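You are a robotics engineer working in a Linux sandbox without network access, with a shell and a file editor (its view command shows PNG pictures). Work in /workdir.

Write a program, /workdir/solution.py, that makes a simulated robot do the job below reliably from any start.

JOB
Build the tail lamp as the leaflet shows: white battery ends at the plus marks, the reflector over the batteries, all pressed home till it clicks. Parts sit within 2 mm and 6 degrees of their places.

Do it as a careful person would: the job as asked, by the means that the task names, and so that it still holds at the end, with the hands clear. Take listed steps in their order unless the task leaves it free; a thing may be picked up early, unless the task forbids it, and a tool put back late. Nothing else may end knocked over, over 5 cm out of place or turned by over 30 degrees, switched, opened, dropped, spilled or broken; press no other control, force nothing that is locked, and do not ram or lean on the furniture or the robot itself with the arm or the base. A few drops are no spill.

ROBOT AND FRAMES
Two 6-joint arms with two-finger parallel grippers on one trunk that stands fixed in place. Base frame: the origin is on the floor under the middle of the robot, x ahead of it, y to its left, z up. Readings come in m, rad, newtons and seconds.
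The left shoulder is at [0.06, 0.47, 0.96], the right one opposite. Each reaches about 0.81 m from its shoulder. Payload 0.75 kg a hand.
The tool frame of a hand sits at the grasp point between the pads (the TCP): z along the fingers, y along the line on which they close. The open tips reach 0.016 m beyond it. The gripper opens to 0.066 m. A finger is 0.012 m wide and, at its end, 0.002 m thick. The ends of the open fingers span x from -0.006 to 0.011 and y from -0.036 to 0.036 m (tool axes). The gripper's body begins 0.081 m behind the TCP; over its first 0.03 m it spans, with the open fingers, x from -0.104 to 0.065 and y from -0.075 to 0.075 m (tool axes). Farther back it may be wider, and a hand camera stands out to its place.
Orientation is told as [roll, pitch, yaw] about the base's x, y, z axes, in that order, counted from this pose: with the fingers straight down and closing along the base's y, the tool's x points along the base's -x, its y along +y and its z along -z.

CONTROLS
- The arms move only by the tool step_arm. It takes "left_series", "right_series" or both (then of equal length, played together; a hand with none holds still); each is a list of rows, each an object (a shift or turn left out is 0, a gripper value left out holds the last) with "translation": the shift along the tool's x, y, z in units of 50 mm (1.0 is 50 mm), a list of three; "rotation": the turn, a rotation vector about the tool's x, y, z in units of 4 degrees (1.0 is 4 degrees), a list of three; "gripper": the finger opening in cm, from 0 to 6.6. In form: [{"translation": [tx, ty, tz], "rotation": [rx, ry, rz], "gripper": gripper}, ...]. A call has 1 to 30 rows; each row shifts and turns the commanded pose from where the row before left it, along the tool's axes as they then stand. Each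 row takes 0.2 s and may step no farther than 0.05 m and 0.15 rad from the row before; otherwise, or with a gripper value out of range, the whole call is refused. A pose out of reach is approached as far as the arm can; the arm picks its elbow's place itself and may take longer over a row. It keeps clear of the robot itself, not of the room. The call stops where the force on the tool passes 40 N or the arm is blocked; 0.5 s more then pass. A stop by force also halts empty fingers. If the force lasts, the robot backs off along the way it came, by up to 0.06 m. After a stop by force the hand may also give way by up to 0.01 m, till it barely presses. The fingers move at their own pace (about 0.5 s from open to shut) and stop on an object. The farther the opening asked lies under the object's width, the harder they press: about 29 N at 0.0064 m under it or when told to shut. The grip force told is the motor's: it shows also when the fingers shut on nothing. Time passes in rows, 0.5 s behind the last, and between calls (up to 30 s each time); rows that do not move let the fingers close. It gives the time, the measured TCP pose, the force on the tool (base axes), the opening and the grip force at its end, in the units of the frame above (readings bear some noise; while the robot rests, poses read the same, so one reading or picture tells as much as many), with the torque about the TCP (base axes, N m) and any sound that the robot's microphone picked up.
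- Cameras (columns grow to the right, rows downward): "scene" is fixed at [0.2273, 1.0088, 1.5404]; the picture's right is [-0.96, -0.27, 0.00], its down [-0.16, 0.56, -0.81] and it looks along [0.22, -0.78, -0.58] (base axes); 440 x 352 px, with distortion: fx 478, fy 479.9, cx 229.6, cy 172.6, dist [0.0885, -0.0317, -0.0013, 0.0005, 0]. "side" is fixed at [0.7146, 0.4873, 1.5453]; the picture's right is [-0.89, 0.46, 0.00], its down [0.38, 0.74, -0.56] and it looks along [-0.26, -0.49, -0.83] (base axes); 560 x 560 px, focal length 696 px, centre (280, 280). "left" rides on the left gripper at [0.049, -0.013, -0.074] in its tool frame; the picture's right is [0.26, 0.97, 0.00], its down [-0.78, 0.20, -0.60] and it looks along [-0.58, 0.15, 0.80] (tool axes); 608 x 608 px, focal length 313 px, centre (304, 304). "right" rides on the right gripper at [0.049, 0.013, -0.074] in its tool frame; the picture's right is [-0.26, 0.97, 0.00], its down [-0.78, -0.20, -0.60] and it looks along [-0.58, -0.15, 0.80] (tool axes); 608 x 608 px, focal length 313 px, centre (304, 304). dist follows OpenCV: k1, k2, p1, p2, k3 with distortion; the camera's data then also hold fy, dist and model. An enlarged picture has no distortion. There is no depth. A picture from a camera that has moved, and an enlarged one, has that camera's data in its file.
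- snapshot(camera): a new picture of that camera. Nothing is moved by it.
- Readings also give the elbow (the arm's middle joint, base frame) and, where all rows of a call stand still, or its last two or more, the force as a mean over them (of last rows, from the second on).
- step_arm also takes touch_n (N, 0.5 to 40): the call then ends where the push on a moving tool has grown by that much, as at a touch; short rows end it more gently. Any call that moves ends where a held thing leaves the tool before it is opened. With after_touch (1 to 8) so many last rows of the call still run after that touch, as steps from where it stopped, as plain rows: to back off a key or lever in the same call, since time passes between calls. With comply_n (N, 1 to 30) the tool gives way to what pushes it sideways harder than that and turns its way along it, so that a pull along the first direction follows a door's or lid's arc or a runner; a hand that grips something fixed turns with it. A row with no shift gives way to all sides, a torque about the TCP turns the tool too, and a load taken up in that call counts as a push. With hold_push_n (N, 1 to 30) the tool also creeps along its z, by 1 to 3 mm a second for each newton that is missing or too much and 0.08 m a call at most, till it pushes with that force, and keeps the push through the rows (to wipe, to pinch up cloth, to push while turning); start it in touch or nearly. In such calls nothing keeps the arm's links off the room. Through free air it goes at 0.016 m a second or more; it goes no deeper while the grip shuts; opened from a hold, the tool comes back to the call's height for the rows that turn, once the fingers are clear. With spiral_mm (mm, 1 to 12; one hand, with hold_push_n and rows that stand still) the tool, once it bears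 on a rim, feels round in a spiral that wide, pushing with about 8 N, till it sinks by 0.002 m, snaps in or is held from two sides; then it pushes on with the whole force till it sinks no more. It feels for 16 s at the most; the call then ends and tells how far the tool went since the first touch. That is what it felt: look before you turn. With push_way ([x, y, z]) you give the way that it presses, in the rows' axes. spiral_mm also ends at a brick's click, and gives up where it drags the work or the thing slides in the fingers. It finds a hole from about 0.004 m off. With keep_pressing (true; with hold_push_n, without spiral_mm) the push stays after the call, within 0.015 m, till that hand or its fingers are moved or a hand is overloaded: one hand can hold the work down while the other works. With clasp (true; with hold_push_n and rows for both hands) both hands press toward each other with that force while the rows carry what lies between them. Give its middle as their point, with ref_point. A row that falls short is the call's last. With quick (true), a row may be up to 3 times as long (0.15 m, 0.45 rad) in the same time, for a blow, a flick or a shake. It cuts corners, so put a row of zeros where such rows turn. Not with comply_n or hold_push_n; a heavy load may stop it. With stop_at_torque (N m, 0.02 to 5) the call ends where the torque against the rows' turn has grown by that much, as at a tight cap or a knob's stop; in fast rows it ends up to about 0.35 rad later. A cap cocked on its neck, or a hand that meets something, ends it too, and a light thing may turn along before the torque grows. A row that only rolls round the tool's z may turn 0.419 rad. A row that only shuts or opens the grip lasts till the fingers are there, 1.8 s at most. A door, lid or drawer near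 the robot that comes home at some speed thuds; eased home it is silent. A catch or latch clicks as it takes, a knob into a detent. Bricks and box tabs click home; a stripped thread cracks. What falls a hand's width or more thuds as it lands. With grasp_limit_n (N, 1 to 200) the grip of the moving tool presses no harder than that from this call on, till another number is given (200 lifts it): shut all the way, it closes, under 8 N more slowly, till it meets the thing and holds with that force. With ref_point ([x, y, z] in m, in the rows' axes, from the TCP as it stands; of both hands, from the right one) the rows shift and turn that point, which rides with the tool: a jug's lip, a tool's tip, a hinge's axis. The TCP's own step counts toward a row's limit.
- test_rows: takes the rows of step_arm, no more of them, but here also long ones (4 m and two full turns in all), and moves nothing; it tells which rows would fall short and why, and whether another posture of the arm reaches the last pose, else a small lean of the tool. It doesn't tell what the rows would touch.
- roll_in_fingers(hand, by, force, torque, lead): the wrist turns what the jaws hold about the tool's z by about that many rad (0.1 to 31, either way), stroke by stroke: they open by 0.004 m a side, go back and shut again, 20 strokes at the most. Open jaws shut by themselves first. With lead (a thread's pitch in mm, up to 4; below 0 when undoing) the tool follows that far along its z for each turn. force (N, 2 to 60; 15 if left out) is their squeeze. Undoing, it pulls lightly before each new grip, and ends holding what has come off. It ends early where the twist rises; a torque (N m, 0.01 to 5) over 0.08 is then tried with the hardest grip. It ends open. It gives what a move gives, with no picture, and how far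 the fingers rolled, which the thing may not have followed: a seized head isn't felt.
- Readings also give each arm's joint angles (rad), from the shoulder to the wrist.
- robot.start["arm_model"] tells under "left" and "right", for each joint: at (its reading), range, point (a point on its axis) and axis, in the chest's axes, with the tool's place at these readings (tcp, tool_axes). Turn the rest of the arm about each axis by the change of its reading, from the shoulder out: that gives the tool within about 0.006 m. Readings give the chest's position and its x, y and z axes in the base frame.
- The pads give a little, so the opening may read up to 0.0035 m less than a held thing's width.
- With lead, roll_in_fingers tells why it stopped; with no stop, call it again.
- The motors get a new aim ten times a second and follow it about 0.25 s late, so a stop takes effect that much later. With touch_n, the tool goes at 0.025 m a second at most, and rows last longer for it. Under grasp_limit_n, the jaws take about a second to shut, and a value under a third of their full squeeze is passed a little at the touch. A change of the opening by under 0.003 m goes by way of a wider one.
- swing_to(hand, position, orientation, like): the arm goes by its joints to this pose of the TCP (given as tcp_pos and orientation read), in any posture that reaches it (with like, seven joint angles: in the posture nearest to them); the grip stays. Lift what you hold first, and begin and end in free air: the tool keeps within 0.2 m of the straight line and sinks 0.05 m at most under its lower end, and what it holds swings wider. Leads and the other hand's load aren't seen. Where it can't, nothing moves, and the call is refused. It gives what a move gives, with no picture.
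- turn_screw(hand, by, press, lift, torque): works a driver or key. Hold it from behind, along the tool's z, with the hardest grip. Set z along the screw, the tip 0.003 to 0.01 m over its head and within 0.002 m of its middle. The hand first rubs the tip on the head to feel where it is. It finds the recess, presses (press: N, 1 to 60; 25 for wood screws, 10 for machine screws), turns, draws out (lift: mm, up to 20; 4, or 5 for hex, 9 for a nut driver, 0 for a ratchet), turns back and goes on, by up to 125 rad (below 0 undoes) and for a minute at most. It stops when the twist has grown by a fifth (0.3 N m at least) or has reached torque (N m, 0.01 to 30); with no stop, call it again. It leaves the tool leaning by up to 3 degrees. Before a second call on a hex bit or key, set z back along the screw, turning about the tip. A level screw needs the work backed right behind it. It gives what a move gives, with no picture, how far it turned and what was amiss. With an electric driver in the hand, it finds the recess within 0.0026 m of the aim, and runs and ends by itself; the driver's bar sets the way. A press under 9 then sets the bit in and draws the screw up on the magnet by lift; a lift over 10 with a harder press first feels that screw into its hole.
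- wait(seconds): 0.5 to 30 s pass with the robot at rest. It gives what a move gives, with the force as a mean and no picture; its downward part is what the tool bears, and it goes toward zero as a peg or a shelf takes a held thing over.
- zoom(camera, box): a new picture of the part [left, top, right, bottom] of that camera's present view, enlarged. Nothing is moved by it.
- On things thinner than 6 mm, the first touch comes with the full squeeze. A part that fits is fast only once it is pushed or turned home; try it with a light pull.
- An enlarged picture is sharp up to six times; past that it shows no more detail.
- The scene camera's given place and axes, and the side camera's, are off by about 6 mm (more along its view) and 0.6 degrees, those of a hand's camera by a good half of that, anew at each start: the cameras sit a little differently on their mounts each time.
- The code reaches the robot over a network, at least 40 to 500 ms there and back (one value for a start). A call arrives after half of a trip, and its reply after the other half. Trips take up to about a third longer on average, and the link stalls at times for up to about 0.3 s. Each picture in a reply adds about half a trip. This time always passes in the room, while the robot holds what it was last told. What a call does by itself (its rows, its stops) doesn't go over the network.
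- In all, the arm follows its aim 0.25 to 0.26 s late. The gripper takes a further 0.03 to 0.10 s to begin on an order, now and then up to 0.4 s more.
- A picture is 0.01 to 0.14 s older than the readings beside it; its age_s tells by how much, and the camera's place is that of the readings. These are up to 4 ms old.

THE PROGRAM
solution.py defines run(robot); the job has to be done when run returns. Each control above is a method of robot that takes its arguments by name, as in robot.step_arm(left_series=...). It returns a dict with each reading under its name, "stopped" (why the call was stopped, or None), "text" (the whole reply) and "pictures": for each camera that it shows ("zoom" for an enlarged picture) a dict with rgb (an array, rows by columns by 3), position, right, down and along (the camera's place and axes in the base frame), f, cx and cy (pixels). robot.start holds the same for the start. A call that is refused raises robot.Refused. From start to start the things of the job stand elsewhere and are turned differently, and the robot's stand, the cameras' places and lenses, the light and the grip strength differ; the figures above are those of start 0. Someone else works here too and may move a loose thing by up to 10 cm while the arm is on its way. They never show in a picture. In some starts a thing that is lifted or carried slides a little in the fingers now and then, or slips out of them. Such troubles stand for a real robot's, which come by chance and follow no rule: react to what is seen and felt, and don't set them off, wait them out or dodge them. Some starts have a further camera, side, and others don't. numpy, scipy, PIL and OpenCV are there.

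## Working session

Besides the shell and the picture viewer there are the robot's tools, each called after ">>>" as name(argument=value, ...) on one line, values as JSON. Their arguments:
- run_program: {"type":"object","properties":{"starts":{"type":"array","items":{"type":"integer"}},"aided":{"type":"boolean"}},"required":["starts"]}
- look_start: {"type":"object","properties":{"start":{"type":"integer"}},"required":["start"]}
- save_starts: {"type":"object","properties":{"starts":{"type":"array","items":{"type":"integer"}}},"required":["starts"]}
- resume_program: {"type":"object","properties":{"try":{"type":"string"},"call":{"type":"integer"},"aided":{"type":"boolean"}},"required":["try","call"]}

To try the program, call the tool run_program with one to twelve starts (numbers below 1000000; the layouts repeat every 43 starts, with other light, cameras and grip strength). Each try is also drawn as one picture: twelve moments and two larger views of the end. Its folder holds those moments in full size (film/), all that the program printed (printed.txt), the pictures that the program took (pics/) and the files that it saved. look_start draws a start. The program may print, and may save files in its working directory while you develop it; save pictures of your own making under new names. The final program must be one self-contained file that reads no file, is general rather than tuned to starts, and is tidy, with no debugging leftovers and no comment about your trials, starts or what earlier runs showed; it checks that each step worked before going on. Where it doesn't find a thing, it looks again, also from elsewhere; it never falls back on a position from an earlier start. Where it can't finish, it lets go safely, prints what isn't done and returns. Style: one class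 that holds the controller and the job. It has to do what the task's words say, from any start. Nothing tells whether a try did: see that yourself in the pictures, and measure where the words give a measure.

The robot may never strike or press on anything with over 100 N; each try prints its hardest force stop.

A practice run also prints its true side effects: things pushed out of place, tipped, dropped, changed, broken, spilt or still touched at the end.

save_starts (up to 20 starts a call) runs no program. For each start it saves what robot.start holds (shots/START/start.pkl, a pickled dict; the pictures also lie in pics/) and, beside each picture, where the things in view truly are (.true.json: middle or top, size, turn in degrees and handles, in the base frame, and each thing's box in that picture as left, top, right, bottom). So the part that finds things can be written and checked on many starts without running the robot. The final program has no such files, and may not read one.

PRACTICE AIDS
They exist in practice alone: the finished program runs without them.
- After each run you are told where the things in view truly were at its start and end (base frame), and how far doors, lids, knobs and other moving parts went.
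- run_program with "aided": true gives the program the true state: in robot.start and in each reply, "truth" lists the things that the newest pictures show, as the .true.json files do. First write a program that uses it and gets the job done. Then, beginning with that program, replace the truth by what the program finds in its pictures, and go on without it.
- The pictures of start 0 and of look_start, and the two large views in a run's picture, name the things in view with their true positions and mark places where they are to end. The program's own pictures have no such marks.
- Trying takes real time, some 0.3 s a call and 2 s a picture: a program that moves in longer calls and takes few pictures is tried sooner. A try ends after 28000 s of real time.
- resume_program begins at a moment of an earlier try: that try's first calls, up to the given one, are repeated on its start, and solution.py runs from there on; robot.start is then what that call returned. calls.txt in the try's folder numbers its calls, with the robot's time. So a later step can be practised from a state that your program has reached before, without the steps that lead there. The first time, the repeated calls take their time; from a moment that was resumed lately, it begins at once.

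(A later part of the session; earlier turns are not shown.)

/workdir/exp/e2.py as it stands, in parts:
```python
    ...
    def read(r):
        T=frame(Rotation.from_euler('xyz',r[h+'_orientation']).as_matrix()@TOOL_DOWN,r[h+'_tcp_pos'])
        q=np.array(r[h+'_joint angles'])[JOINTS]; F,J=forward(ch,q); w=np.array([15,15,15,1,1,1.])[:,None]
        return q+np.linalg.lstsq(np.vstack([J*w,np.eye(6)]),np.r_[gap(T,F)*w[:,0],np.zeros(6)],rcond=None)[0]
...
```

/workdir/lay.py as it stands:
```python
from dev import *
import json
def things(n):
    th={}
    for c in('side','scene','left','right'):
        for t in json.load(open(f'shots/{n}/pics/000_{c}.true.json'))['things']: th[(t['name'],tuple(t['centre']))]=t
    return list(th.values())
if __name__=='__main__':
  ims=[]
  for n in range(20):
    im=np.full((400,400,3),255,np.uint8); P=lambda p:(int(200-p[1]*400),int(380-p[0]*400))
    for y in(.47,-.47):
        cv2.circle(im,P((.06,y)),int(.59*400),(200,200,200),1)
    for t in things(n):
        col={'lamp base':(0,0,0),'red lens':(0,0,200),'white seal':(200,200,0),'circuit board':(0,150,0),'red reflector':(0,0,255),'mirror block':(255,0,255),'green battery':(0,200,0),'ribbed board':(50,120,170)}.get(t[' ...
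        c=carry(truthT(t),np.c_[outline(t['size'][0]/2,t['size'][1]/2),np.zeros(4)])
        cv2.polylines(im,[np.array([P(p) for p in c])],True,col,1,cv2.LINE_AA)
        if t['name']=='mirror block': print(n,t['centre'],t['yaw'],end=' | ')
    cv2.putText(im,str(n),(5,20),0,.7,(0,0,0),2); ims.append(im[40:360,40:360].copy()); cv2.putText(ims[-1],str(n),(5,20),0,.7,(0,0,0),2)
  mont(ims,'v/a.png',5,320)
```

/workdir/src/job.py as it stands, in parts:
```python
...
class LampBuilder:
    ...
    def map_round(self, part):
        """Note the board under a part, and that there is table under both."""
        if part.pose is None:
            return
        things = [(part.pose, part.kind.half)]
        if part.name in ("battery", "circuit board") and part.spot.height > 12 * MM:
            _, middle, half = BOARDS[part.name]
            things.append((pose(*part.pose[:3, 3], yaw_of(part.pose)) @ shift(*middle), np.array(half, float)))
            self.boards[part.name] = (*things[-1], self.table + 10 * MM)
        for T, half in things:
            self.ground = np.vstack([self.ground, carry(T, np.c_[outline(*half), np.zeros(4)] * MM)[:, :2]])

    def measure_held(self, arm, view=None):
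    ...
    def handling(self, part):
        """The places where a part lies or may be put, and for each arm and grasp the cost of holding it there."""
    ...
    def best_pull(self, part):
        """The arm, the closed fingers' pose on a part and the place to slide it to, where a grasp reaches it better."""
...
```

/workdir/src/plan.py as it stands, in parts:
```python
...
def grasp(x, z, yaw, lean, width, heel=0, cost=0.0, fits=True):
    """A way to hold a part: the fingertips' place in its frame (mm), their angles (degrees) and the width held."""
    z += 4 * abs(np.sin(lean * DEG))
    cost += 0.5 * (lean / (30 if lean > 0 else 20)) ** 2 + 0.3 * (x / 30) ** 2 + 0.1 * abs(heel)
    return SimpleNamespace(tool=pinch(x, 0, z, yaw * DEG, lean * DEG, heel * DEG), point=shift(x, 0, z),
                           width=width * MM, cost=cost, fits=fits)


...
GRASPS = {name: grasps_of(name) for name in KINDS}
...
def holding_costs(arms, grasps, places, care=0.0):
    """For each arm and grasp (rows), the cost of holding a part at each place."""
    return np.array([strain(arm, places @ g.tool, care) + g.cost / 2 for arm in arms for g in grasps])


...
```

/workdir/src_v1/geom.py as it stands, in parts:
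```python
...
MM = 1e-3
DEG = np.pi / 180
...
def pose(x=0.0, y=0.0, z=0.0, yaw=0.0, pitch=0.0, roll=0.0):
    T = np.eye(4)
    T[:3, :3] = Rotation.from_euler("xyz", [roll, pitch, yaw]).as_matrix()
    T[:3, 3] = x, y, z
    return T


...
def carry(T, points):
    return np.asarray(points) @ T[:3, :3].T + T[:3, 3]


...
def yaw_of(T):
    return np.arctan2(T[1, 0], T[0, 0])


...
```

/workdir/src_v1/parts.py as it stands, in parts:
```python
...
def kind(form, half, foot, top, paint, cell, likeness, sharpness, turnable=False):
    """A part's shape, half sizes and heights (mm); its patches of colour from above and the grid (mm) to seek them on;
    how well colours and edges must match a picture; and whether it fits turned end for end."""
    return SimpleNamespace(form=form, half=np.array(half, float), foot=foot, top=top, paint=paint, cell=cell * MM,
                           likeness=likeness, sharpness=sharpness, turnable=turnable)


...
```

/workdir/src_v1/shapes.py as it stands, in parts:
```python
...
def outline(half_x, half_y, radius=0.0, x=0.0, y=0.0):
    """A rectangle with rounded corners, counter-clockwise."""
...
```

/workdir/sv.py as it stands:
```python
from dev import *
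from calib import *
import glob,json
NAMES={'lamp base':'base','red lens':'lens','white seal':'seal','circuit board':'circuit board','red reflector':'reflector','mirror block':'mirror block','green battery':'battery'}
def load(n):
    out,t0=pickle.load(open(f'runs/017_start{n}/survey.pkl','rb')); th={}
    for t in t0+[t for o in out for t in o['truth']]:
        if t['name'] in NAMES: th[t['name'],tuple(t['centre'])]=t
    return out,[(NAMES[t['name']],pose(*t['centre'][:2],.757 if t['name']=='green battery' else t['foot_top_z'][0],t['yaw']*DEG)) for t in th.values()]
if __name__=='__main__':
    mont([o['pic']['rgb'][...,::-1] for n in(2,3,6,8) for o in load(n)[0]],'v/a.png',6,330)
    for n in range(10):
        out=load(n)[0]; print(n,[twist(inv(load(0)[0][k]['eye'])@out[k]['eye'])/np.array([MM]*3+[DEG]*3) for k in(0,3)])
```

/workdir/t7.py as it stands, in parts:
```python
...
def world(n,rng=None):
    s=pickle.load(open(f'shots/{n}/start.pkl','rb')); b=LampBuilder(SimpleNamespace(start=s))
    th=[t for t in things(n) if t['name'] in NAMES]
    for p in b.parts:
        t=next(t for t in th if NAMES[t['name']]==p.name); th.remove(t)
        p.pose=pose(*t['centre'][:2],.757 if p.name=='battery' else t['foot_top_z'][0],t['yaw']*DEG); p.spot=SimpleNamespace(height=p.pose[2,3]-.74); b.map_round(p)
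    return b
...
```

View /workdir/v/a.png

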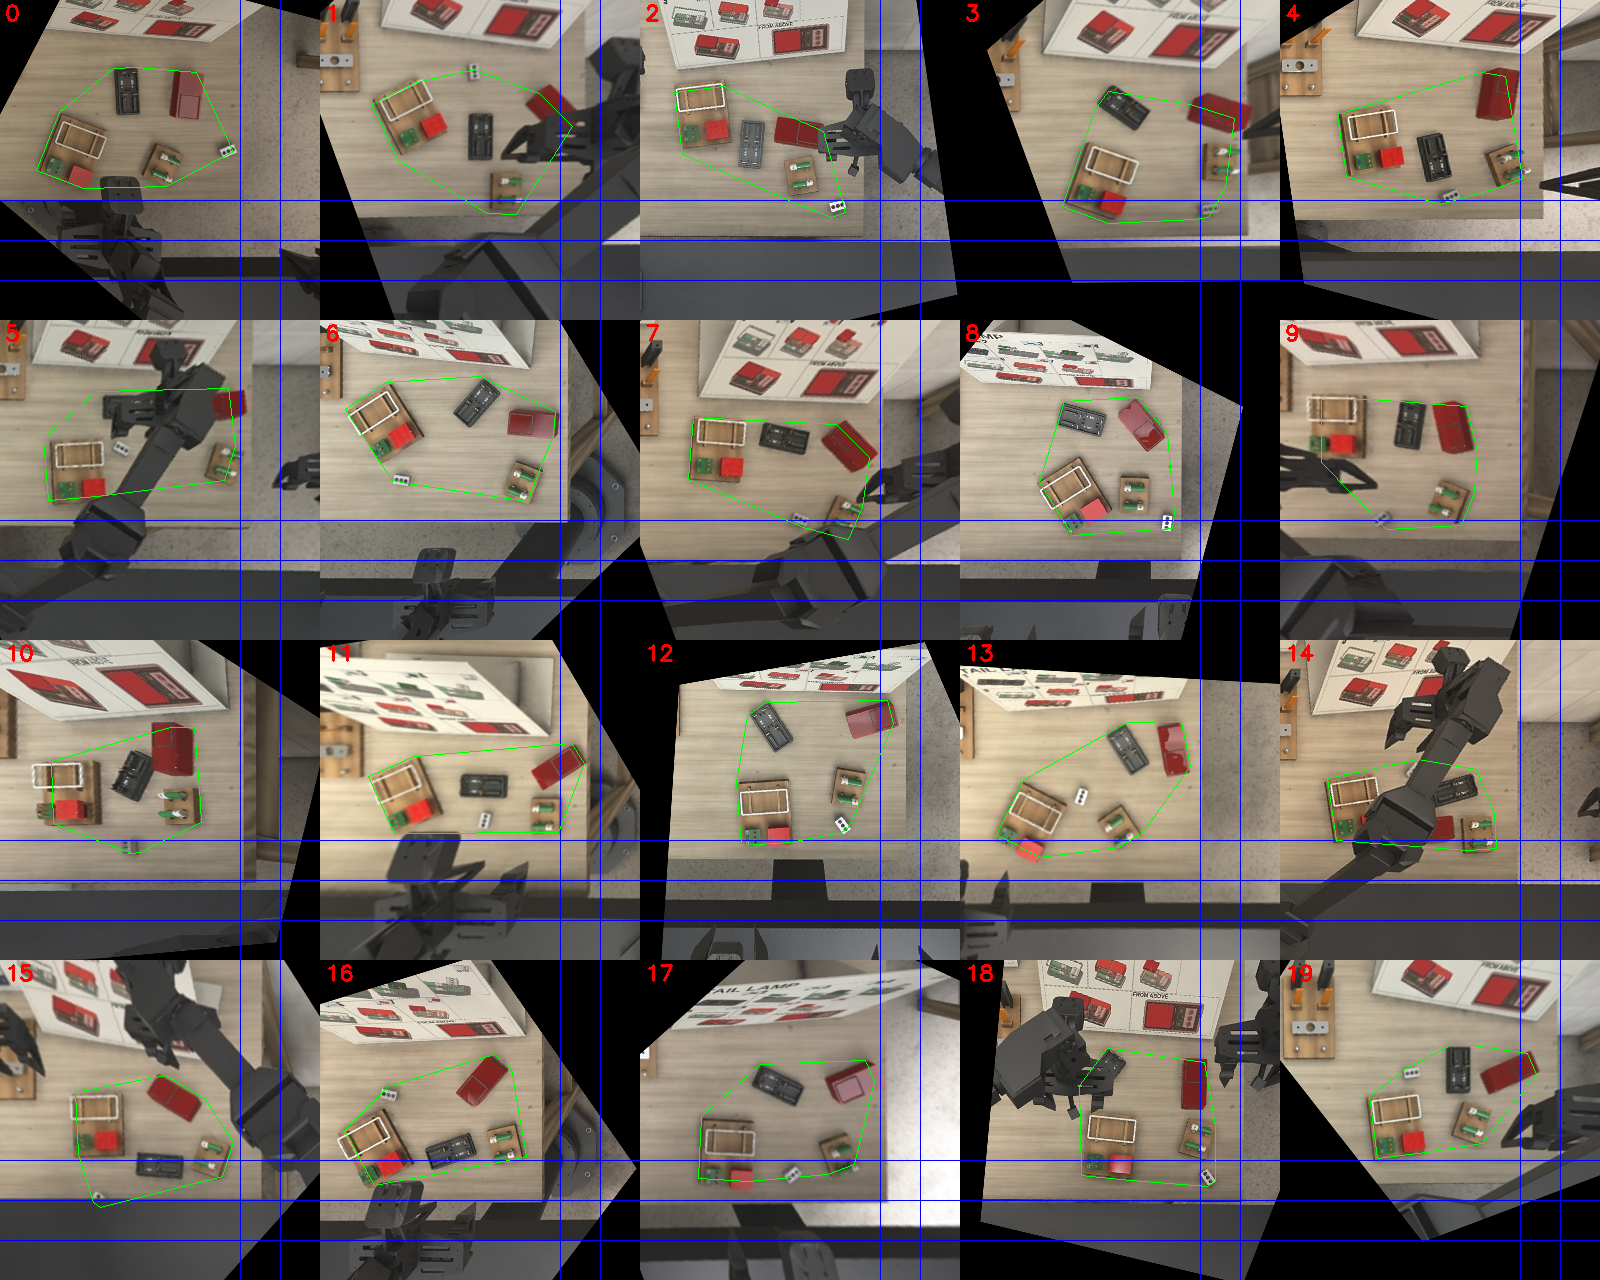

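```bash
cd /workdir && python3 - <<'EOF'
s=open('src/job.py').read()
a='''            self.ground = np.vstack([self.ground, carry(T, np.c_[outline(*half), np.zeros(4)] * MM)[:, :2]])
'''
assert a in s
s=s.replace(a,a+'''        near, right, left = self.ground[:, 0].min(), self.ground[:, 1].min(), self.ground[:, 1].max()
        self.ground = np.vstack([self.ground, [near, right], [near, left]])
''').replace("and that there is table under both.","and that there is table under both and toward the robot.")
open('src/job.py','w').write(s)
EOF
cat > t11.py <<'EOF'
from t7 import *
b=world(0); b.lamp.pose=pose(.37,.10,.74,np.pi); del b.steps[:5], b.parts[1:6]; p=b.parts[1]
places,costs,own=b.handling(p); n=len(GRASPS['lens']); print(len(places),np.isfinite(costs[:n]).any(0).sum(),np.isfinite(costs[n:]).any(0).sum(),(np.isfinite(costs[:n]).any(0)&np.isfinite(costs[n:]).any(0)).sum(),costs[:,0].min())
both=np.isfinite(costs[:n]).any(0)&np.isfinite(costs[n:]).any(0)
print([(round(q[0,3],2),round(q[1,3],2),round(yaw_of(q)/DEG)) for q in places[both]][:60])
b=world(1); b.lamp.pose=pose(.37,.05,.74,1); del b.steps[:3], b.parts[1:4]; p=b.parts[1]
pulls = [grasp(0, p.kind.top, yaw, lean, 0) for yaw in range(0, 360, 30) for lean in (0, 16, 28, 38, 46)]
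c=holding_costs(b.arms,pulls,p.pose[None]); print(np.sort(c.ravel())[:5], b.best_pull(p))
EOF
python3 t11.py
```

```text
1735 586 758 60 inf
[(np.float64(0.36), np.float64(-0.14), 100), (np.float64(0.36), np.float64(-0.14), -80), (np.float64(0.37), np.float64(-0.14), 100), (np.float64(0.37), np.float64(-0.14), 140), (np.float64(0.37), np.float64(-0.14), -80), (np.float64(0.37), np.float64(-0.14), -40), (np.float64(0.39), np.float64(-0.14), 100), (np.float64(0.39), np.float64(-0.14), 140), (np.float64(0.39), np.float64(-0.14), -80), (np.float64(0.39), np.float64(-0.14), -40), (np.float64(0.4), np.float64(-0.14), 100), (np.float64(0.4), np.float64(-0.14), 140), (np.float64(0.4), np.float64(-0.14), -80), (np.float64(0.4), np.float64(-0.14), -40), (np.float64(0.36), np.float64(-0.12), 80), (np.float64(0.36), np.float64(-0.12), 100), (np.float64(0.36), np.float64(-0.12), -100), (np.float64(0.36), np.float64(-0.12), -80), (np.float64(0.37), np.float64(-0.12), 100), (np.float64(0.37), np.float64(-0.12), 120), (np.float64(0.37), np.float64(-0.12), 140), (np.float64(0.37), np.float64(-0.12), -80), (np.float64(0.37), np.float64(-0.12), -60), (np.float64(0.37), np.float64(-0.12), -40), (np.float64(0.39), np.float64(-0.12), 120), (np.float64(0.39), np.float64(-0.12), 140), (np.float64(0.39), np.float64(-0.12), -60), (np.float64(0.39), np.float64(-0.12), -40), (np.float64(0.4), np.float64(-0.12), 100), (np.float64(0.4), np.float64(-0.12), 140), (np.float64(0.4), np.float64(-0.12), -80), (np.float64(0.4), np.float64(-0.12), -40), (np.float64(0.42), np.float64(-0.12), 100), (np.float64(0.42), np.float64(-0.12), 140), (np.float64(0.42), np.float64(-0.12), -80), (np.float64(0.42), np.float64(-0.12), -40), (np.float64(0.43), np.float64(-0.12), 120), (np.float64(0.43), np.float64(-0.12),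 -60), (np.float64(0.45), np.float64(-0.12), 120), (np.float64(0.45), np.float64(-0.12), -60), (np.float64(0.37), np.float64(-0.11), 140), (np.float64(0.37), np.float64(-0.11), -40), (np.float64(0.39), np.float64(-0.11), 140), (np.float64(0.39), np.float64(-0.11), -40), (np.float64(0.46), np.float64(-0.11), 120), (np.float64(0.46), np.float64(-0.11), 140), (np.float64(0.46), np.float64(-0.11), -60), (np.float64(0.46), np.float64(-0.11), -40), (np.float64(0.39), np.float64(-0.09), 160), (np.float64(0.39), np.float64(-0.09), -20), (np.float64(0.48), np.float64(-0.09), 120), (np.float64(0.48), np.float64(-0.09), 140), (np.float64(0.48), np.float64(-0.09), -60), (np.float64(0.48), np.float64(-0.09), -40), (np.float64(0.49), np.float64(-0.09), 120), (np.float64(0.49), np.float64(-0.09), -60), (np.float64(0.49), np.float64(0.03), 80), (np.float64(0.49), np.float64(0.03), -100), (np.float64(0.51), np.float64(0.04), 80), (np.float64(0.51), np.float64(0.04), -100)]
[inf inf inf inf inf] None
```

```bash
cd /workdir; ls; wc -l src/*; cat mk.sh; cat t7.py
```

```text
Tall.pkl
Tb.pkl
Tb2.pkl
an1.py
an2.py
build.py
dev.py
exp
fing.pkl
kerr.py
kin.py
lay.py
lst.py
m_base.py
m_base2.py
m_fing.py
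m_fing2.py
m_fing3.py
m_fing4.py
m_parts.py
mk.sh
mont.py
pics
reach.py
rect.py
runs
shots
solution.py
src
src_v1
start0
sv.py
t1.py
t10.py
t11.py
t2.py
t3.py
t4.py
t5.py
t6.py
t7.py
t8.py
t9.py
v
   83 src/arms.py
   65 src/calib.py
   72 src/find.py
  129 src/fit.py
   67 src/geom.py
  771 src/job.py
  124 src/parts.py
  115 src/plan.py
  102 src/shapes.py
 1528 total
#!/bin/bash
cd /workdir && python3 build.py geom shapes fit arms parts find calib plan job "$@" && python3 -c "import solution"
from sv import *
from job import *
from lay import things
import time
def world(n,rng=None):
    s=pickle.load(open(f'shots/{n}/start.pkl','rb')); b=LampBuilder(SimpleNamespace(start=s))
    th=[t for t in things(n) if t['name'] in NAMES]
    for p in b.parts:
        t=next(t for t in th if NAMES[t['name']]==p.name); th.remove(t)
        p.pose=pose(*t['centre'][:2],.757 if p.name=='battery' else t['foot_top_z'][0],t['yaw']*DEG); p.spot=SimpleNamespace(height=p.pose[2,3]-.74); b.map_round(p)
    return b
if __name__=='__main__':
  for n in map(int,sys.argv[1:]):
    try: b=world(n)
    except StopIteration: print(n,'incomplete'); continue
    t0=time.time(); out=[]
    for k in range(20):
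        if not b.steps: break
        move=b.next_move(); far=b.parts[1] if move else max(b.parts[:2],key=b.remoteness)
        pull=b.best_pull(far) if not move or b.remoteness(far)>2 else None
        if pull:
            out.append(f"PULL {far.name[:4]}:{pull[0].name[0]}{np.degrees(np.arcsin(-pull[1].tool[2,0])):.0f}({inverse(pull[0].chain,far.pose@pull[1].tool)[2]:.2f}){(pull[2]-far.pose)[:2,3]*1000}"); far.pose=pull[2]; continue
        if not move: out.append('NO WAY'); break
        part,arm,g,taken,target=move
        lean=np.degrees(np.arcsin(-g.tool[2,0])); q1=inverse(arm.chain,taken@g.tool)[2]
        dest=target if target is not None else b.lamp.pose@b.steps[0].seat; q2=inverse(arm.chain,dest@g.tool)[2]
        out.append(f"{part.name[:4]}:{arm.name[0]}{lean:.0f}({q1:.2f},{q2:.2f})"+(f">[{dest[0,3]:.2f},{dest[1,3]:.2f},{yaw_of(dest)/DEG:.0f}]" if target is not None else '')+('!' if not g.fits else ''))
        if target is None: b.steps.pop(0); b.parts.remove(part)
        else: part.pose=target
    print(n,f'{(time.time()-t0)/k:.1f}s',' '.join(out),flush=True)
```

```bash
cd /workdir; cat src/plan.py
```

```text
from calib import *

# ---------------------------------------------------------------- grasps, steps and the choice among them

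def grasp(x, z, yaw, lean, width, heel=0, cost=0.0, fits=True):
    """A way to hold a part: the fingertips' place in its frame (mm), their angles (degrees) and the width held."""
    z += 4 * abs(np.sin(lean * DEG))
    cost += 0.5 * (lean / (30 if lean > 0 else 20)) ** 2 + 0.3 * (x / 30) ** 2 + 0.1 * abs(heel)
    return SimpleNamespace(tool=pinch(x, 0, z, yaw * DEG, lean * DEG, heel * DEG), point=shift(x, 0, z),
                           width=width * MM, cost=cost, fits=fits)


def plain_grasps(z, widths, leans):
    return [grasp(0, z, yaw + end, lean, width) for yaw, width in widths for end in (0, 180) for lean in leans]


def grasps_of(name):
    leans = (-16, -8, 0, 8, 16, 24)
    ends = [(0, 1), (180, -1)]
    if name == "base":
        return ([grasp(way * x, 1.5, yaw, lean, 58) for yaw, way in ends for x in (0, 15, 30) for lean in (*leans, 32, 40)]
                + [grasp(52.75, 6, yaw, lean, 2.5, cost=0.8, fits=False) for yaw in (90, -90) for lean in (16, 24, 32, 40)])
    if name == "lens":
        return ([grasp(way * x, 14, yaw, lean, 58, fits=x < 30 and lean < 40)
                 for yaw, way in ends for x in (0, 18, 32) for lean in (*leans, 32, 40)])
    return {"battery": plain_grasps(-2, [(0, 14)], (*leans, 32)),
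            "circuit board": plain_grasps(-1, [(0, 38), (90, 38)], leans),
            "mirror block": plain_grasps(3.5, [(0, 37), (90, 22)], (*leans, 32, 40)),
            "seal": plain_grasps(-1.3, [(0, 58)], leans),
            "reflector": plain_grasps(4, [(0, 44), (90, 52)], leans)}[name]


def step(name, seat, entry, play, care, dip=0.0, clicks=True):
    """A step of the leaflet: the part's seat in the base, the height over it at which the part is guided, and its play
    (mm); what an awkward posture costs; and how far one corner leads (mm) where the part goes round the wall."""
    return SimpleNamespace(name=name, seat=shift(*seat), entry=entry, play=play, care=care, dip=dip, clicks=clicks)


STEPS = [
    step("battery", (-23, 13, 13.5), 11.5, 0.6, 0.7),
    step("battery", (-23, -13, 13.5), 11.5, 0.6, 0.7),
    step("circuit board", (29, 0, 12), 5, 0.5, 1.0),
    step("mirror block", (35, 0, 13.6), 8.5, 0.6, 0.7, clicks=False),
    step("seal", (0, 0, 5), 6.3, 0.9, 1.5, dip=5, clicks=False),
    step("lens", (0, 0, 7.3), 3.9, 0.9, 1.5, dip=2.8),
    step("reflector", (-26, 0, 31.3), 2.5, 0.35, 1.5),
]
GRASPS = {name: grasps_of(name) for name in KINDS}
MOVE_COSTS = {"base": 1.0, "lens": 0.8, "mirror block": 0.8, "reflector": 2.0, "circuit board": 6.0, "battery": 6.0, "seal": 6.0}


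def strain(arm, tools, care=0.0):
    """How awkward poses of the tool are for an arm; endless where it can't take them. Care asks for a bent elbow."""
    cost = np.full(len(tools), np.inf)
    near = np.linalg.norm(wrist_of(arm.chain, tools), axis=1) < arm.chain.lengths.sum() - 5 * MM
    offset, sag, _ = np.split(arm.errors, 3)
    q = inverse(arm.chain, tools[near]) - offset - sag * [0, -0.55, -0.3, 0, 0, 0]
    low, high = arm.chain.limits.T
    room = np.minimum(q - low, high - q).min(1)
    straight = 12 * care * np.maximum(1.05 - q[:, 2], 0) ** 2 + 10 * np.maximum(0.75 - q[:, 2], 0) ** 2
    able = (room > 0.22) & (q[:, 2] > (0.58 if care else STRAIGHT_ELBOW + 0.1))
    cost[near] = np.where(able, straight + 0.3 * q[:, 3] ** 2 + 0.01 * q[:, 5] ** 2, np.inf)
    return cost


def clearance(points, obstacles):
    """How far points are, across the table, from the nearest of some rectangles (pose, half sizes in mm, top)."""
    least = np.full(points.shape[:-1], np.inf)
    for T, half, _ in obstacles:
        beyond = np.abs(carry(inv(T), points)[..., :2]) - half * MM
        least = np.minimum(least, np.linalg.norm(np.maximum(beyond, 0), axis=-1) + np.minimum(beyond.max(-1), 0))
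    return least


def has_room(name, places, ground, obstacles, margin):
    """At which poses a part lies on the known ground (points) and, with a margin (mm), clear of the obstacles."""
    half, bounds = KINDS[name].half, ConvexHull(ground).equations

    def spread(points):
        return (places[:, None, :3, :3] @ points[..., None])[..., 0] + places[:, None, :3, 3]

    feet = spread(np.c_[outline(*half * 0.7), np.zeros(4)] * MM)
    rim = spread(np.vstack([loop(outline(*half + margin, min(margin)), 0, 15)[:, :3], np.zeros(3)]))
    return (feet[..., :2] @ bounds[:, :2].T + bounds[:, 2] < 0).all((1, 2)) & (clearance(rim, obstacles).min(1) > 3 * MM)


def free_places(name, ground, obstacles, height):
    """Poses at which a part can lie on the table with room for the fingers."""
    long = KINDS[name].half.max() > 30
    xs, ys = (np.arange(a, b, 15 * MM) for a, b in zip(ground.min(0), ground.max(0)))
    x, y, yaw = (a.ravel() for a in np.meshgrid(xs, ys, np.arange(0, 360, 20 if long else 45) * DEG))
    places = np.tile(pose(z=height - KINDS[name].foot * MM), (len(x), 1, 1))
    places[:, :3, :3] = Rotation.from_rotvec(np.outer(yaw, UP)).as_matrix()
    places[:, 0, 3], places[:, 1, 3] = x, y
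    return places[has_room(name, places, ground, obstacles, (8 if long else 15, 15))]


def holding_costs(arms, grasps, places, care=0.0):
    """For each arm and grasp (rows), the cost of holding a part at each place."""
    return np.array([strain(arm, places @ g.tool, care) + g.cost / 2 for arm in arms for g in grasps])


def hand_points(opening):
    """Points of the fingers and of the gripper's body that come lowest, in the tool frame."""
    fingers = [(x, side * (opening / MM / 2 + out), z) for side in (1, -1)
               for x, out, z in ((0, 3, 16), (9, 3, 16), (-5, 8, 3), (12, 8, 3), (-10, 13, -10), (14, 13, -10))]
    body = [(x, y, -81) for x in (-104, 65) for y in (-75, 0, 75)]
    return np.array(fingers + body) * MM


def crowding(held, place, obstacles):
    """A cost for open fingers or a hand that would come down on a neighbouring thing."""
    points = carry(place @ held.tool, hand_points(min(held.width + 14 * MM, WIDE_OPEN)))
    depths = [np.minimum(2 * MM - clearance(points, [thing]), thing[2] + 2 * MM - points[:, 2]).max() for thing in obstacles]
    return 0.8 * max([0, *depths]) / MM
```

```bash
cd /workdir; sed -n 1,400p src/job.py
```

```text
from plan import *

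# ---------------------------------------------------------------- the controller and the job

STIFFNESS = np.array([43, 265, 227, 10, 37, 10])  # N m per rad
SAG = np.array([0, 12, 6, 3.3, 3.3, 0]) / STIFFNESS  # rad per m of lever
FRICTION = np.array([4, 12, 9, 1, 1, 4]) * 1e-3  # rad that a sliding joint trails its aim
SCATTER = np.array([1.5, 3, 4, 2, 3.5, 3]) * 1e-3  # rad round the place where it comes to rest
RUN_UP = np.array([6, 8, 10, 12, 14, 14]) * 1e-3  # rad that make sure that it breaks loose
CARRY_HEIGHT = 50 * MM
WORK_AREA = np.array([[0.1, -0.4], [0.74, 0.45]])
# Where the hands look from: the arm, its fingertips' x and y (mm) and its lean (degrees).
LOOKOUTS = [[(0, 300, 170, -4), (0, 370, 170, 4), (0, 440, 170, 12), (1, 300, -90, -4), (1, 370, -90, 4), (1, 440, -90, 12)],
            [(1, 250, -190, -8), (1, 360, -200, 0), (1, 460, -180, 14), (1, 390, -10, 8),
             (0, 250, 70, -8), (0, 390, 50, 8), (0, 330, 290, 0), (0, 450, 260, 14)]]


def lifted(T, height):
    return pose(z=height) @ T


def apart(a, b):
    return np.linalg.norm(a[:2, 3] - b[:2, 3])


def turn_between(a, b):
    return abs(wrap(yaw_of(a) - yaw_of(b)))


def gripper_row(opening):
    return {"gripper": float(np.clip(opening * 100, 0, 6.6))}


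class LampBuilder:
    def __init__(self, robot):
        self.robot = robot
        start = robot.start
        chest = frame(np.array(start["chest axes"]).T, start["chest position"])
        self.arms = [
            SimpleNamespace(name=name, index=index, chain=chain_of(start["arm_model"][name], chest), errors=np.zeros(18),
                            lag=np.c_[np.zeros(6), SAG, FRICTION], lens=view_of(start["pictures"][name]),
                            lag_doubt=np.array([np.diag([4e-3, 0.3 * s, 0.3 * f + 1e-3]) ** 2 for s, f in zip(SAG, FRICTION)]),
                            held=None, parked=False, eye_fits=[])
            for index, name in enumerate(("left", "right"))]
        self.parts = [SimpleNamespace(name=name, kind=KINDS[name], pose=None, spot=None, home=None)
                      for name in ["base"] + [s.name for s in STEPS]]
        self.lamp = self.parts[0]
        self.steps = list(STEPS)
        self.table = TABLE_GUESS
        self.sightings, self.boards, self.ground = [], {}, np.zeros((0, 2))
        self.failed_grasps = []
        self.landmark = None
        self.clicks = 0
        self.note(start)
        for arm in self.arms:
            arm.aim = arm.q.copy()
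            arm.eye = arm.given_eye = inv(forward(arm.chain, arm.q)[0]) @ arm.lens.read

    # ------------------------------------------------------------ moving

    def note(self, reply):
        for arm in self.arms:
            turn = Rotation.from_euler("xyz", reply[f"{arm.name}_orientation"]).as_matrix()
            q = np.array(reply[f"{arm.name}_joint angles"])[JOINTS]
            T, moves = forward(arm.chain, q)
            miss = gap(frame(turn @ TOOL_DOWN, reply[f"{arm.name}_tcp_pos"]), T)
            weight = np.array([15, 15, 15, 1, 1, 1]) ** 2
            arm.q = q + np.linalg.solve(moves.T * weight @ moves + np.eye(6), moves.T * weight @ miss)
            arm.width = reply[f"{arm.name}_width"]
        self.clicks += any(sound in str(reply.get("heard")) for sound in ("snap", "click"))

    def play(self, arm, rows):
        """Run rows on one arm. Returns whether nothing stopped it."""
        reply = self.robot.step_arm(**{f"{arm.name}_series": rows})
        self.note(reply)
        if reply["stopped"]:
            arm.aim = self.aim_for(arm, arm.q)
            arm.lag_doubt[:, 0, 0] += 1e-4
        return not reply["stopped"]

    def check_hold(self, arm):
        part = arm.held
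        if part and arm.width < max(part.grasp.width - 5 * MM, 0.5 * MM):
            arm.held = part.pose = None
            raise RuntimeError(f"the {part.name} is not in the fingers")

    def tool(self, arm):
        return true_tool(arm, arm.q)[0]

    def lag_terms(self, arm, q, ways):
        """What a joint's lag behind its aim grows with: a bias, the weight's lever and the way it slides."""
        return np.c_[np.ones(6), forward(arm.chain, q)[1][2], ways]

    def aim_for(self, arm, q, ways=np.zeros(6)):
        return q + (arm.lag * self.lag_terms(arm, q, ways)).sum(1)

    def drive(self, arm, aims, opening=None, speed=25 * MM):
        """Lead the joints' aims through the given angles. Returns whether nothing stopped the arm."""
        path = [arm.aim]
        for aim in aims:
            change = aim - path[-1]
            moves = forward(arm.chain, aim)[1] @ change
            count = max(np.linalg.norm(moves[:3]) / speed, np.linalg.norm(moves[3:]) / 0.1, np.abs(change).max() / 0.1)
            path += list(np.linspace(path[-1], aim, int(count) + 2)[1:])
        poses = [forward(arm.chain, aim)[0] for aim in path + path[-1:]]
        steps = [twist(inv(a) @ b) for a, b in zip(poses, poses[1:])]
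        rows = [{"translation": (s[:3] / (50 * MM)).tolist(), "rotation": (s[3:] / (4 * DEG)).tolist()} for s in steps]
        if opening is not None:
            rows[0].update(gripper_row(opening))
        arm.parked = False
        for first in range(0, len(rows), 30):
            free = self.play(arm, rows[first:first + 30])
            if free:
                arm.aim = path[min(first + 30, len(path) - 1)]
            self.check_hold(arm)
            if not free:
                return False
        return True

    def follow(self, arm, path, opening=None, speed=25 * MM, touching=False):
        """Take the joints along a path and, in free air, learn how far they trail their aims."""
        changes = np.diff([arm.q, *path], axis=0)
        ways = np.sign(changes) * (np.abs(changes) > 1e-3)
        aims = [self.aim_for(arm, q, way) for q, way in zip([arm.q, *path], [ways[0], *ways])]
        arm.lag_doubt[:, 0, 0] += (5e-4 + min(0.01 * np.abs(path[-1] - arm.q).max(), 4e-3)) ** 2
        if not self.drive(arm, aims, opening, speed):
            return False
        terms = self.lag_terms(arm, arm.q, ways[-1])
        for j in np.flatnonzero(ways[-1] * (not touching)):
            spread = arm.lag_doubt[j] @ terms[j]
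            gain = spread / (terms[j] @ spread + SCATTER[j] ** 2)
            arm.lag[j] += gain * np.clip(arm.aim[j] - arm.q[j] - arm.lag[j] @ terms[j], -0.02, 0.02)
            arm.lag_doubt[j] -= np.outer(gain, spread)
        return True

    def miss_of(self, arm, goal, point):
        """How far a point of the tool (its pose in the tool frame) is from its goal, in the goal's axes."""
        T, moves = true_tool(arm, arm.q)
        here, back = T @ point, np.kron(np.eye(2), goal[:3, :3].T)
        moves = moves[:, :6]
        moves[:3] += np.cross(moves[3:].T, here[:3, 3] - T[:3, 3]).T
        return back @ gap(goal, here), back @ moves

    def is_at(self, arm, goal, point, tolerance):
        return np.all(np.abs(self.miss_of(arm, goal, point)[0]) < tolerance)

    def nudge(self, arm, goal, point, tolerance):
        """Correct a small miss with as few joints as will do, since each one that moves adds scatter."""
        miss, moves = self.miss_of(arm, goal, point)
        lifts = (goal[:3, :3] @ moves[:3])[2]
        miss, moves = miss / tolerance, moves / tolerance[:, None]
        choices = []
        for bits in range(1, 64):
            used = (bits >> np.arange(6)) & 1
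            slope = moves * used
            change = np.linalg.solve(slope.T @ slope + 30 * np.eye(6), slope.T @ miss)
            choices.append((((miss - slope @ change) ** 2).sum() + 0.03 * ((slope * SCATTER) ** 2).sum() + 0.1 * used.sum(),
                            bits, change))
        change = min(choices)[2]
        change /= max(np.abs(change).max() / 0.08, 1)
        ways = np.sign(np.where(np.abs(lifts) > 0.1, -lifts, change)) * (change != 0)
        run_up = np.where(change * ways > RUN_UP, 0, ways * (np.minimum(change * ways, 0) - RUN_UP))
        path = [arm.q + run_up, arm.q + change]
        return self.follow(arm, path if run_up.any() else path[1:], speed=5 * MM)

    def home_in(self, arm, goal, point, tolerance, tries=10):
        """Nudge until the readings put a point of the tool at its goal."""
        for _ in range(tries):
            if self.is_at(arm, goal, point, tolerance):
                return True
            self.nudge(arm, goal, point, tolerance)
        return self.is_at(arm, goal, point, tolerance)

    def bear_down(self, arm, force, point):
        """Aim so that a point of the tool pushes straight down with a force."""
        here = pose(*(self.tool(arm) @ point)[:3, 3])
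        lifts = self.miss_of(arm, here, point)[1][2]
        rest = self.aim_for(arm, arm.q, -np.sign(lifts) * (np.abs(lifts) > 0.1))
        return self.drive(arm, [rest - force * lifts / STIFFNESS], speed=3 * MM)

    def relax(self, arm):
        self.drive(arm, [self.aim_for(arm, arm.q)], speed=6 * MM)

    def grip(self, arm, opening):
        self.play(arm, [gripper_row(opening), {}, {}])

    def joints(self, arm, goal):
        q = read_joints(arm, goal)
        if q is None:
            raise RuntimeError(f"a pose is out of the {arm.name} arm's reach")
        return q

    def glide(self, arm, goal, opening=None, speed=8 * MM, touching=False):
        """Move the tool along a short, nearly straight way."""
        q = self.joints(arm, goal)
        if np.abs(q - arm.q).max() > 1:
            return self.travel(arm, goal, opening)
        return self.follow(arm, [q], opening, speed, touching)

    def raised(self, arm, q, height):
        """Joint angles with the tool higher up: straight above if that is in reach, else by the shoulder alone."""
        T, moves = true_tool(arm, q)
        above = read_joints(arm, lifted(T, height))
        return above if above is not None and np.abs(above - q).max() < 1 else q + np.eye(6)[1] * height / moves[2, 1]

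    def rise(self, arm, height):
        self.follow(arm, [self.raised(arm, arm.q, height)], speed=6 * MM, touching=True)

    def travel(self, arm, goal, opening=None):
        """Move the tool to a pose by a way that stays above the things on the table."""
        points = hand_points(arm.width)
        if arm.held:
            points = np.vstack([points, carry(arm.held.grip, corners(arm.held.kind))])

        def high(q):
            lack = self.table + CARRY_HEIGHT - carry(true_tool(arm, q)[0], points)[:, 2].min()
            return self.raised(arm, q, lack) if lack > 0 else q

        end = self.joints(arm, goal)
        first, last = high(arm.q), high(end)
        way = [high(q) for q in np.linspace(first, last, int(np.abs(last - first).max() / 0.15) + 2)] + [end]
        way = [q for q, before in zip(way, [arm.q] + way) if np.abs(q - before).max() > 5e-3]
        if not self.follow(arm, way or [end], opening):
            raise RuntimeError(f"the {arm.name} arm was stopped on its way")
        return True

    def park(self, arm):
        if not arm.parked:
            self.travel(arm, pinch(250, 400 * (1 - 2 * arm.index), 950, np.pi))
            arm.parked = True

    def make_room(self, arm):
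        self.park(self.arms[1 - arm.index])

    # ------------------------------------------------------------ seeing

    def picture(self, arm, points=None):
        """A new view of a hand's camera, enlarged round the given points (camera frame)."""
        if points is not None:
            lens = arm.lens
            pixels = np.clip(project(lens, points), 0, lens.size)
            low, high = pixels.min(0), pixels.max(0)
            side = int(np.clip((high - low).max() + 30, 110, lens.size.min()))
            left, top = np.clip((low + high - side) / 2, 0, lens.size - side).astype(int).tolist()
            if side < 0.85 * lens.size.min():
                box = [left, top, left + side, top + side]
                return view_of(self.robot.zoom(camera=arm.name, box=box)["pictures"]["zoom"])
        return view_of(self.robot.snapshot(camera=arm.name)["pictures"][arm.name])

    def find_fingertips(self, arm, view):
        """Measure where the hand's camera truly sits from the open fingers that it shows."""
        fingers = moved(shape([fingers_shape(arm.width).edges], []), inv(arm.given_eye))
        arm.eye_fits.append(best_fit(view, fingers, np.eye(4), np.array([2.5, 2.5, 4.5, 5, 5, 5]) * MM, tries=14))
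        arm.eye = arm.given_eye @ inv(max(arm.eye_fits, key=merit).T)

    def camera(self, arm):
        return self.tool(arm) @ arm.eye

    def covers(self, arm, with_held=True):
        """The solids of the fingers and of what they hold, in the camera's frame."""
        solids = moved(fingers_shape(arm.width), inv(arm.eye)).solids
        if arm.held and with_held:
            solids += moved(arm.held.kind.form, inv(arm.eye) @ arm.held.grip).solids
        return solids

    def levels(self, part):
        """The heights over the table at which a part may lie flat."""
        return [level * MM for level in ([BOARDS[part.name][0]] if part.name in BOARDS else []) + [-part.kind.foot]]

    def record(self, arm, q, part, fit):
        """Keep a sighting of a resting part, in place of any from the same posture."""
        if part.spot is None:
            T = true_tool(arm, q)[0] @ arm.eye @ fit.T
            level = min(self.levels(part), key=lambda height: abs(T[2, 3] - self.table - height))
            slack = doubt(1000, 0.7, 0.3, 90) * [1, 1, 1, 20 if part.name == "battery" else 1, 1, 1]
            part.spot = SimpleNamespace(pose=T, height=level, slack=slack)
        self.sightings = [s for s in self.sightings
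                          if s.spot is not part.spot or s.arm is not arm or np.abs(s.q - q).max() > 0.03]
        self.sightings.append(SimpleNamespace(arm=arm, q=q, spot=part.spot, T=fit.T, weight=fit.weight))

    def calibrate(self):
        self.table = adjust(self.arms, self.sightings, self.table)
        for part in self.parts:
            if part.spot and part.pose is not None:
                part.pose = part.spot.pose

    def fit_either_end(self, view, part, guess, spread, covers, tries):
        ends = [guess, guess @ pose(yaw=np.pi)] if part.name in ("base", "lens") else [guess]
        return max((best_fit(view, part.kind.form, end, spread, covers, tries) for end in ends), key=merit)

    def sight(self, arm, part, far):
        """Find a resting part near its known pose, from afar or close by. Returns whether it is there."""
        camera, covers, part_kind = self.camera(arm), self.covers(arm), part.kind
        guess = inv(camera) @ part.pose
        view = self.picture(arm, carry(guess, corners(part_kind, 16 if far else 5)))
        fits = [best_fit(view, part_kind.form, guess, doubt(4, 2.5, 1.2, 2.5) if far else doubt(1.5, 1, 0.7, 1), covers, 4)]
        if far or fits[0].score < part_kind.sharpness + 0.05:
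            middle = part.pose[:2, 3]
            for _, place in likely_places(view, camera, clear_of(view, covers), part_kind, part.pose[2, 3],
                                          middle - 25 * MM, middle + 25 * MM, 1):
                if (part_kind.turnable or part.name in ("base", "lens")) and turn_between(place, part.pose) > np.pi / 2:
                    place = place @ pose(yaw=np.pi)
                fits.append(best_fit(view, part_kind.form, inv(camera) @ place, doubt(3.5, 3, 1.5, 6), covers, 6))
        fit = max(fits, key=merit)
        if fit.score < part_kind.sharpness or fit.count < 40:
            return False
        if apart(camera @ fit.T, part.pose) > (12 if far else 4) * MM or turn_between(camera @ fit.T, part.pose) > 5 * DEG:
            part.spot = None
        self.record(arm, arm.q, part, fit)
        self.calibrate()
        part.pose = self.camera(arm) @ fit.T
        return True

    def candidates(self, arm, view, part, lenient):
        """Things in a view that have a part's colours and, enlarged, its edges."""
        camera, covers, found = self.camera(arm), self.covers(arm), []
        clear = clear_of(view, covers)
        for level in self.levels(part)[:2 if lenient else 1]:
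            for likeness, place in likely_places(view, camera, clear, part.kind, self.table + level, *WORK_AREA, 3):
                taken = any(other.pose is not None and apart(other.pose, place) < 12 * MM
                            for other in self.parts if other.name in (part.name, "lens"))
                if likeness < part.kind.likeness - 0.1 * lenient or taken or self.is_seated(part, place):
                    continue
                guess = inv(camera) @ place
                close = self.picture(arm, carry(guess, corners(part.kind, 8)))
                fit = self.fit_either_end(close, part, guess, doubt(6, 10, 4, 6), covers, 5)
                if fit.score > part.kind.sharpness and fit.count > 60:
                    found.append(SimpleNamespace(arm=arm, q=arm.q, fit=fit, pose=camera @ fit.T, level=level,
                                                 worth=fit.score + likeness))
        return found

    def is_seated(self, part, place):
        """Whether a place is that of a like part that already sits in the lamp."""
        return self.lamp.pose is not None and any(apart(self.lamp.pose @ s.seat, place) < 9 * MM and s.name == part.name
                                                  for s in STEPS[:len(STEPS) - len(self.steps)])

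    def survey(self):
        """Look over the table for every part whose place is unknown, from other lookouts too if need be."""
        for attempt, lookouts in enumerate(LOOKOUTS * 2):
            missing = [part for part in self.parts if part.pose is None]
            if not missing:
                return
            found = {part.name: [] for part in missing}
            for index, x, y, lean in lookouts:
                arm = self.arms[index]
                self.make_room(arm)
                self.travel(arm, pinch(x, y, 1040 - 40 * (attempt // 2), np.pi, lean * DEG), WIDE_OPEN)
                view = self.picture(arm)
                if len(arm.eye_fits) < 3:
                    self.find_fingertips(arm, view)
                for name, part in {part.name: part for part in missing}.items():
                    found[name] += self.candidates(arm, view, part, lenient=attempt > 0 or len(self.ground) > 0)
            for part in missing:
                self.identify(part, found[part.name])
            self.calibrate()
            for part in missing:
                self.map_round(part)
        missing = [part.name for part in self.parts if part.pose is None]
        if missing:
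            raise LookupError(f"not found: {', '.join(missing)}")

    def identify(self, part, found):
        """Take the best of the candidates for a part, with those that show the same thing."""
        def same(a, b):
            turn = turn_between(a.pose, b.pose)
            turn = min(turn, np.pi - turn) if part.kind.turnable else turn
            return apart(a.pose, b.pose) < (20 if a.arm is b.arm else 60) * MM and turn < 15 * DEG

        if not found:
            return
        best = max(found, key=lambda a: a.worth + 0.04 * min(sum(same(a, b) for b in found), 3))
        part.pose, part.spot = best.pose, None
        alike = [best] + [other for other in found if same(best, other) and other is not best]
        found[:] = [other for other in found if not same(best, other)]
        for other in alike:
            if turn_between(other.pose, best.pose) > np.pi / 2:
                flip = np.kron(np.eye(2), np.diag([-1, -1, 1]))
                other.fit.T, other.fit.weight = other.fit.T @ pose(yaw=np.pi), flip @ other.fit.weight @ flip
            self.record(other.arm, other.q, part, other.fit)
        if not len(self.ground):
            part.spot.height = best.level

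    def map_round(self, part):
        """Note the board under a part, and that there is table under both and toward the robot."""
        if part.pose is None:
            return
        things = [(part.pose, part.kind.half)]
        if part.name in ("battery", "circuit board") and part.spot.height > 12 * MM:
            _, middle, half = BOARDS[part.name]
            things.append((pose(*part.pose[:3, 3], yaw_of(part.pose)) @ shift(*middle), np.array(half, float)))
            self.boards[part.name] = (*things[-1], self.table + 10 * MM)
        for T, half in things:
            self.ground = np.vstack([self.ground, carry(T, np.c_[outline(*half), np.zeros(4)] * MM)[:, :2]])
        near, right, left = self.ground[:, 0].min(), self.ground[:, 1].min(), self.ground[:, 1].max()
        self.ground = np.vstack([self.ground, [near, right], [near, left]])

    def measure_held(self, arm, view=None):
        """Measure how the held part lies in the fingers. A slide counts only if the part is as plain as at first."""
        part, covers = arm.held, self.covers(arm, False)
        guess = inv(arm.eye) @ part.grip
```

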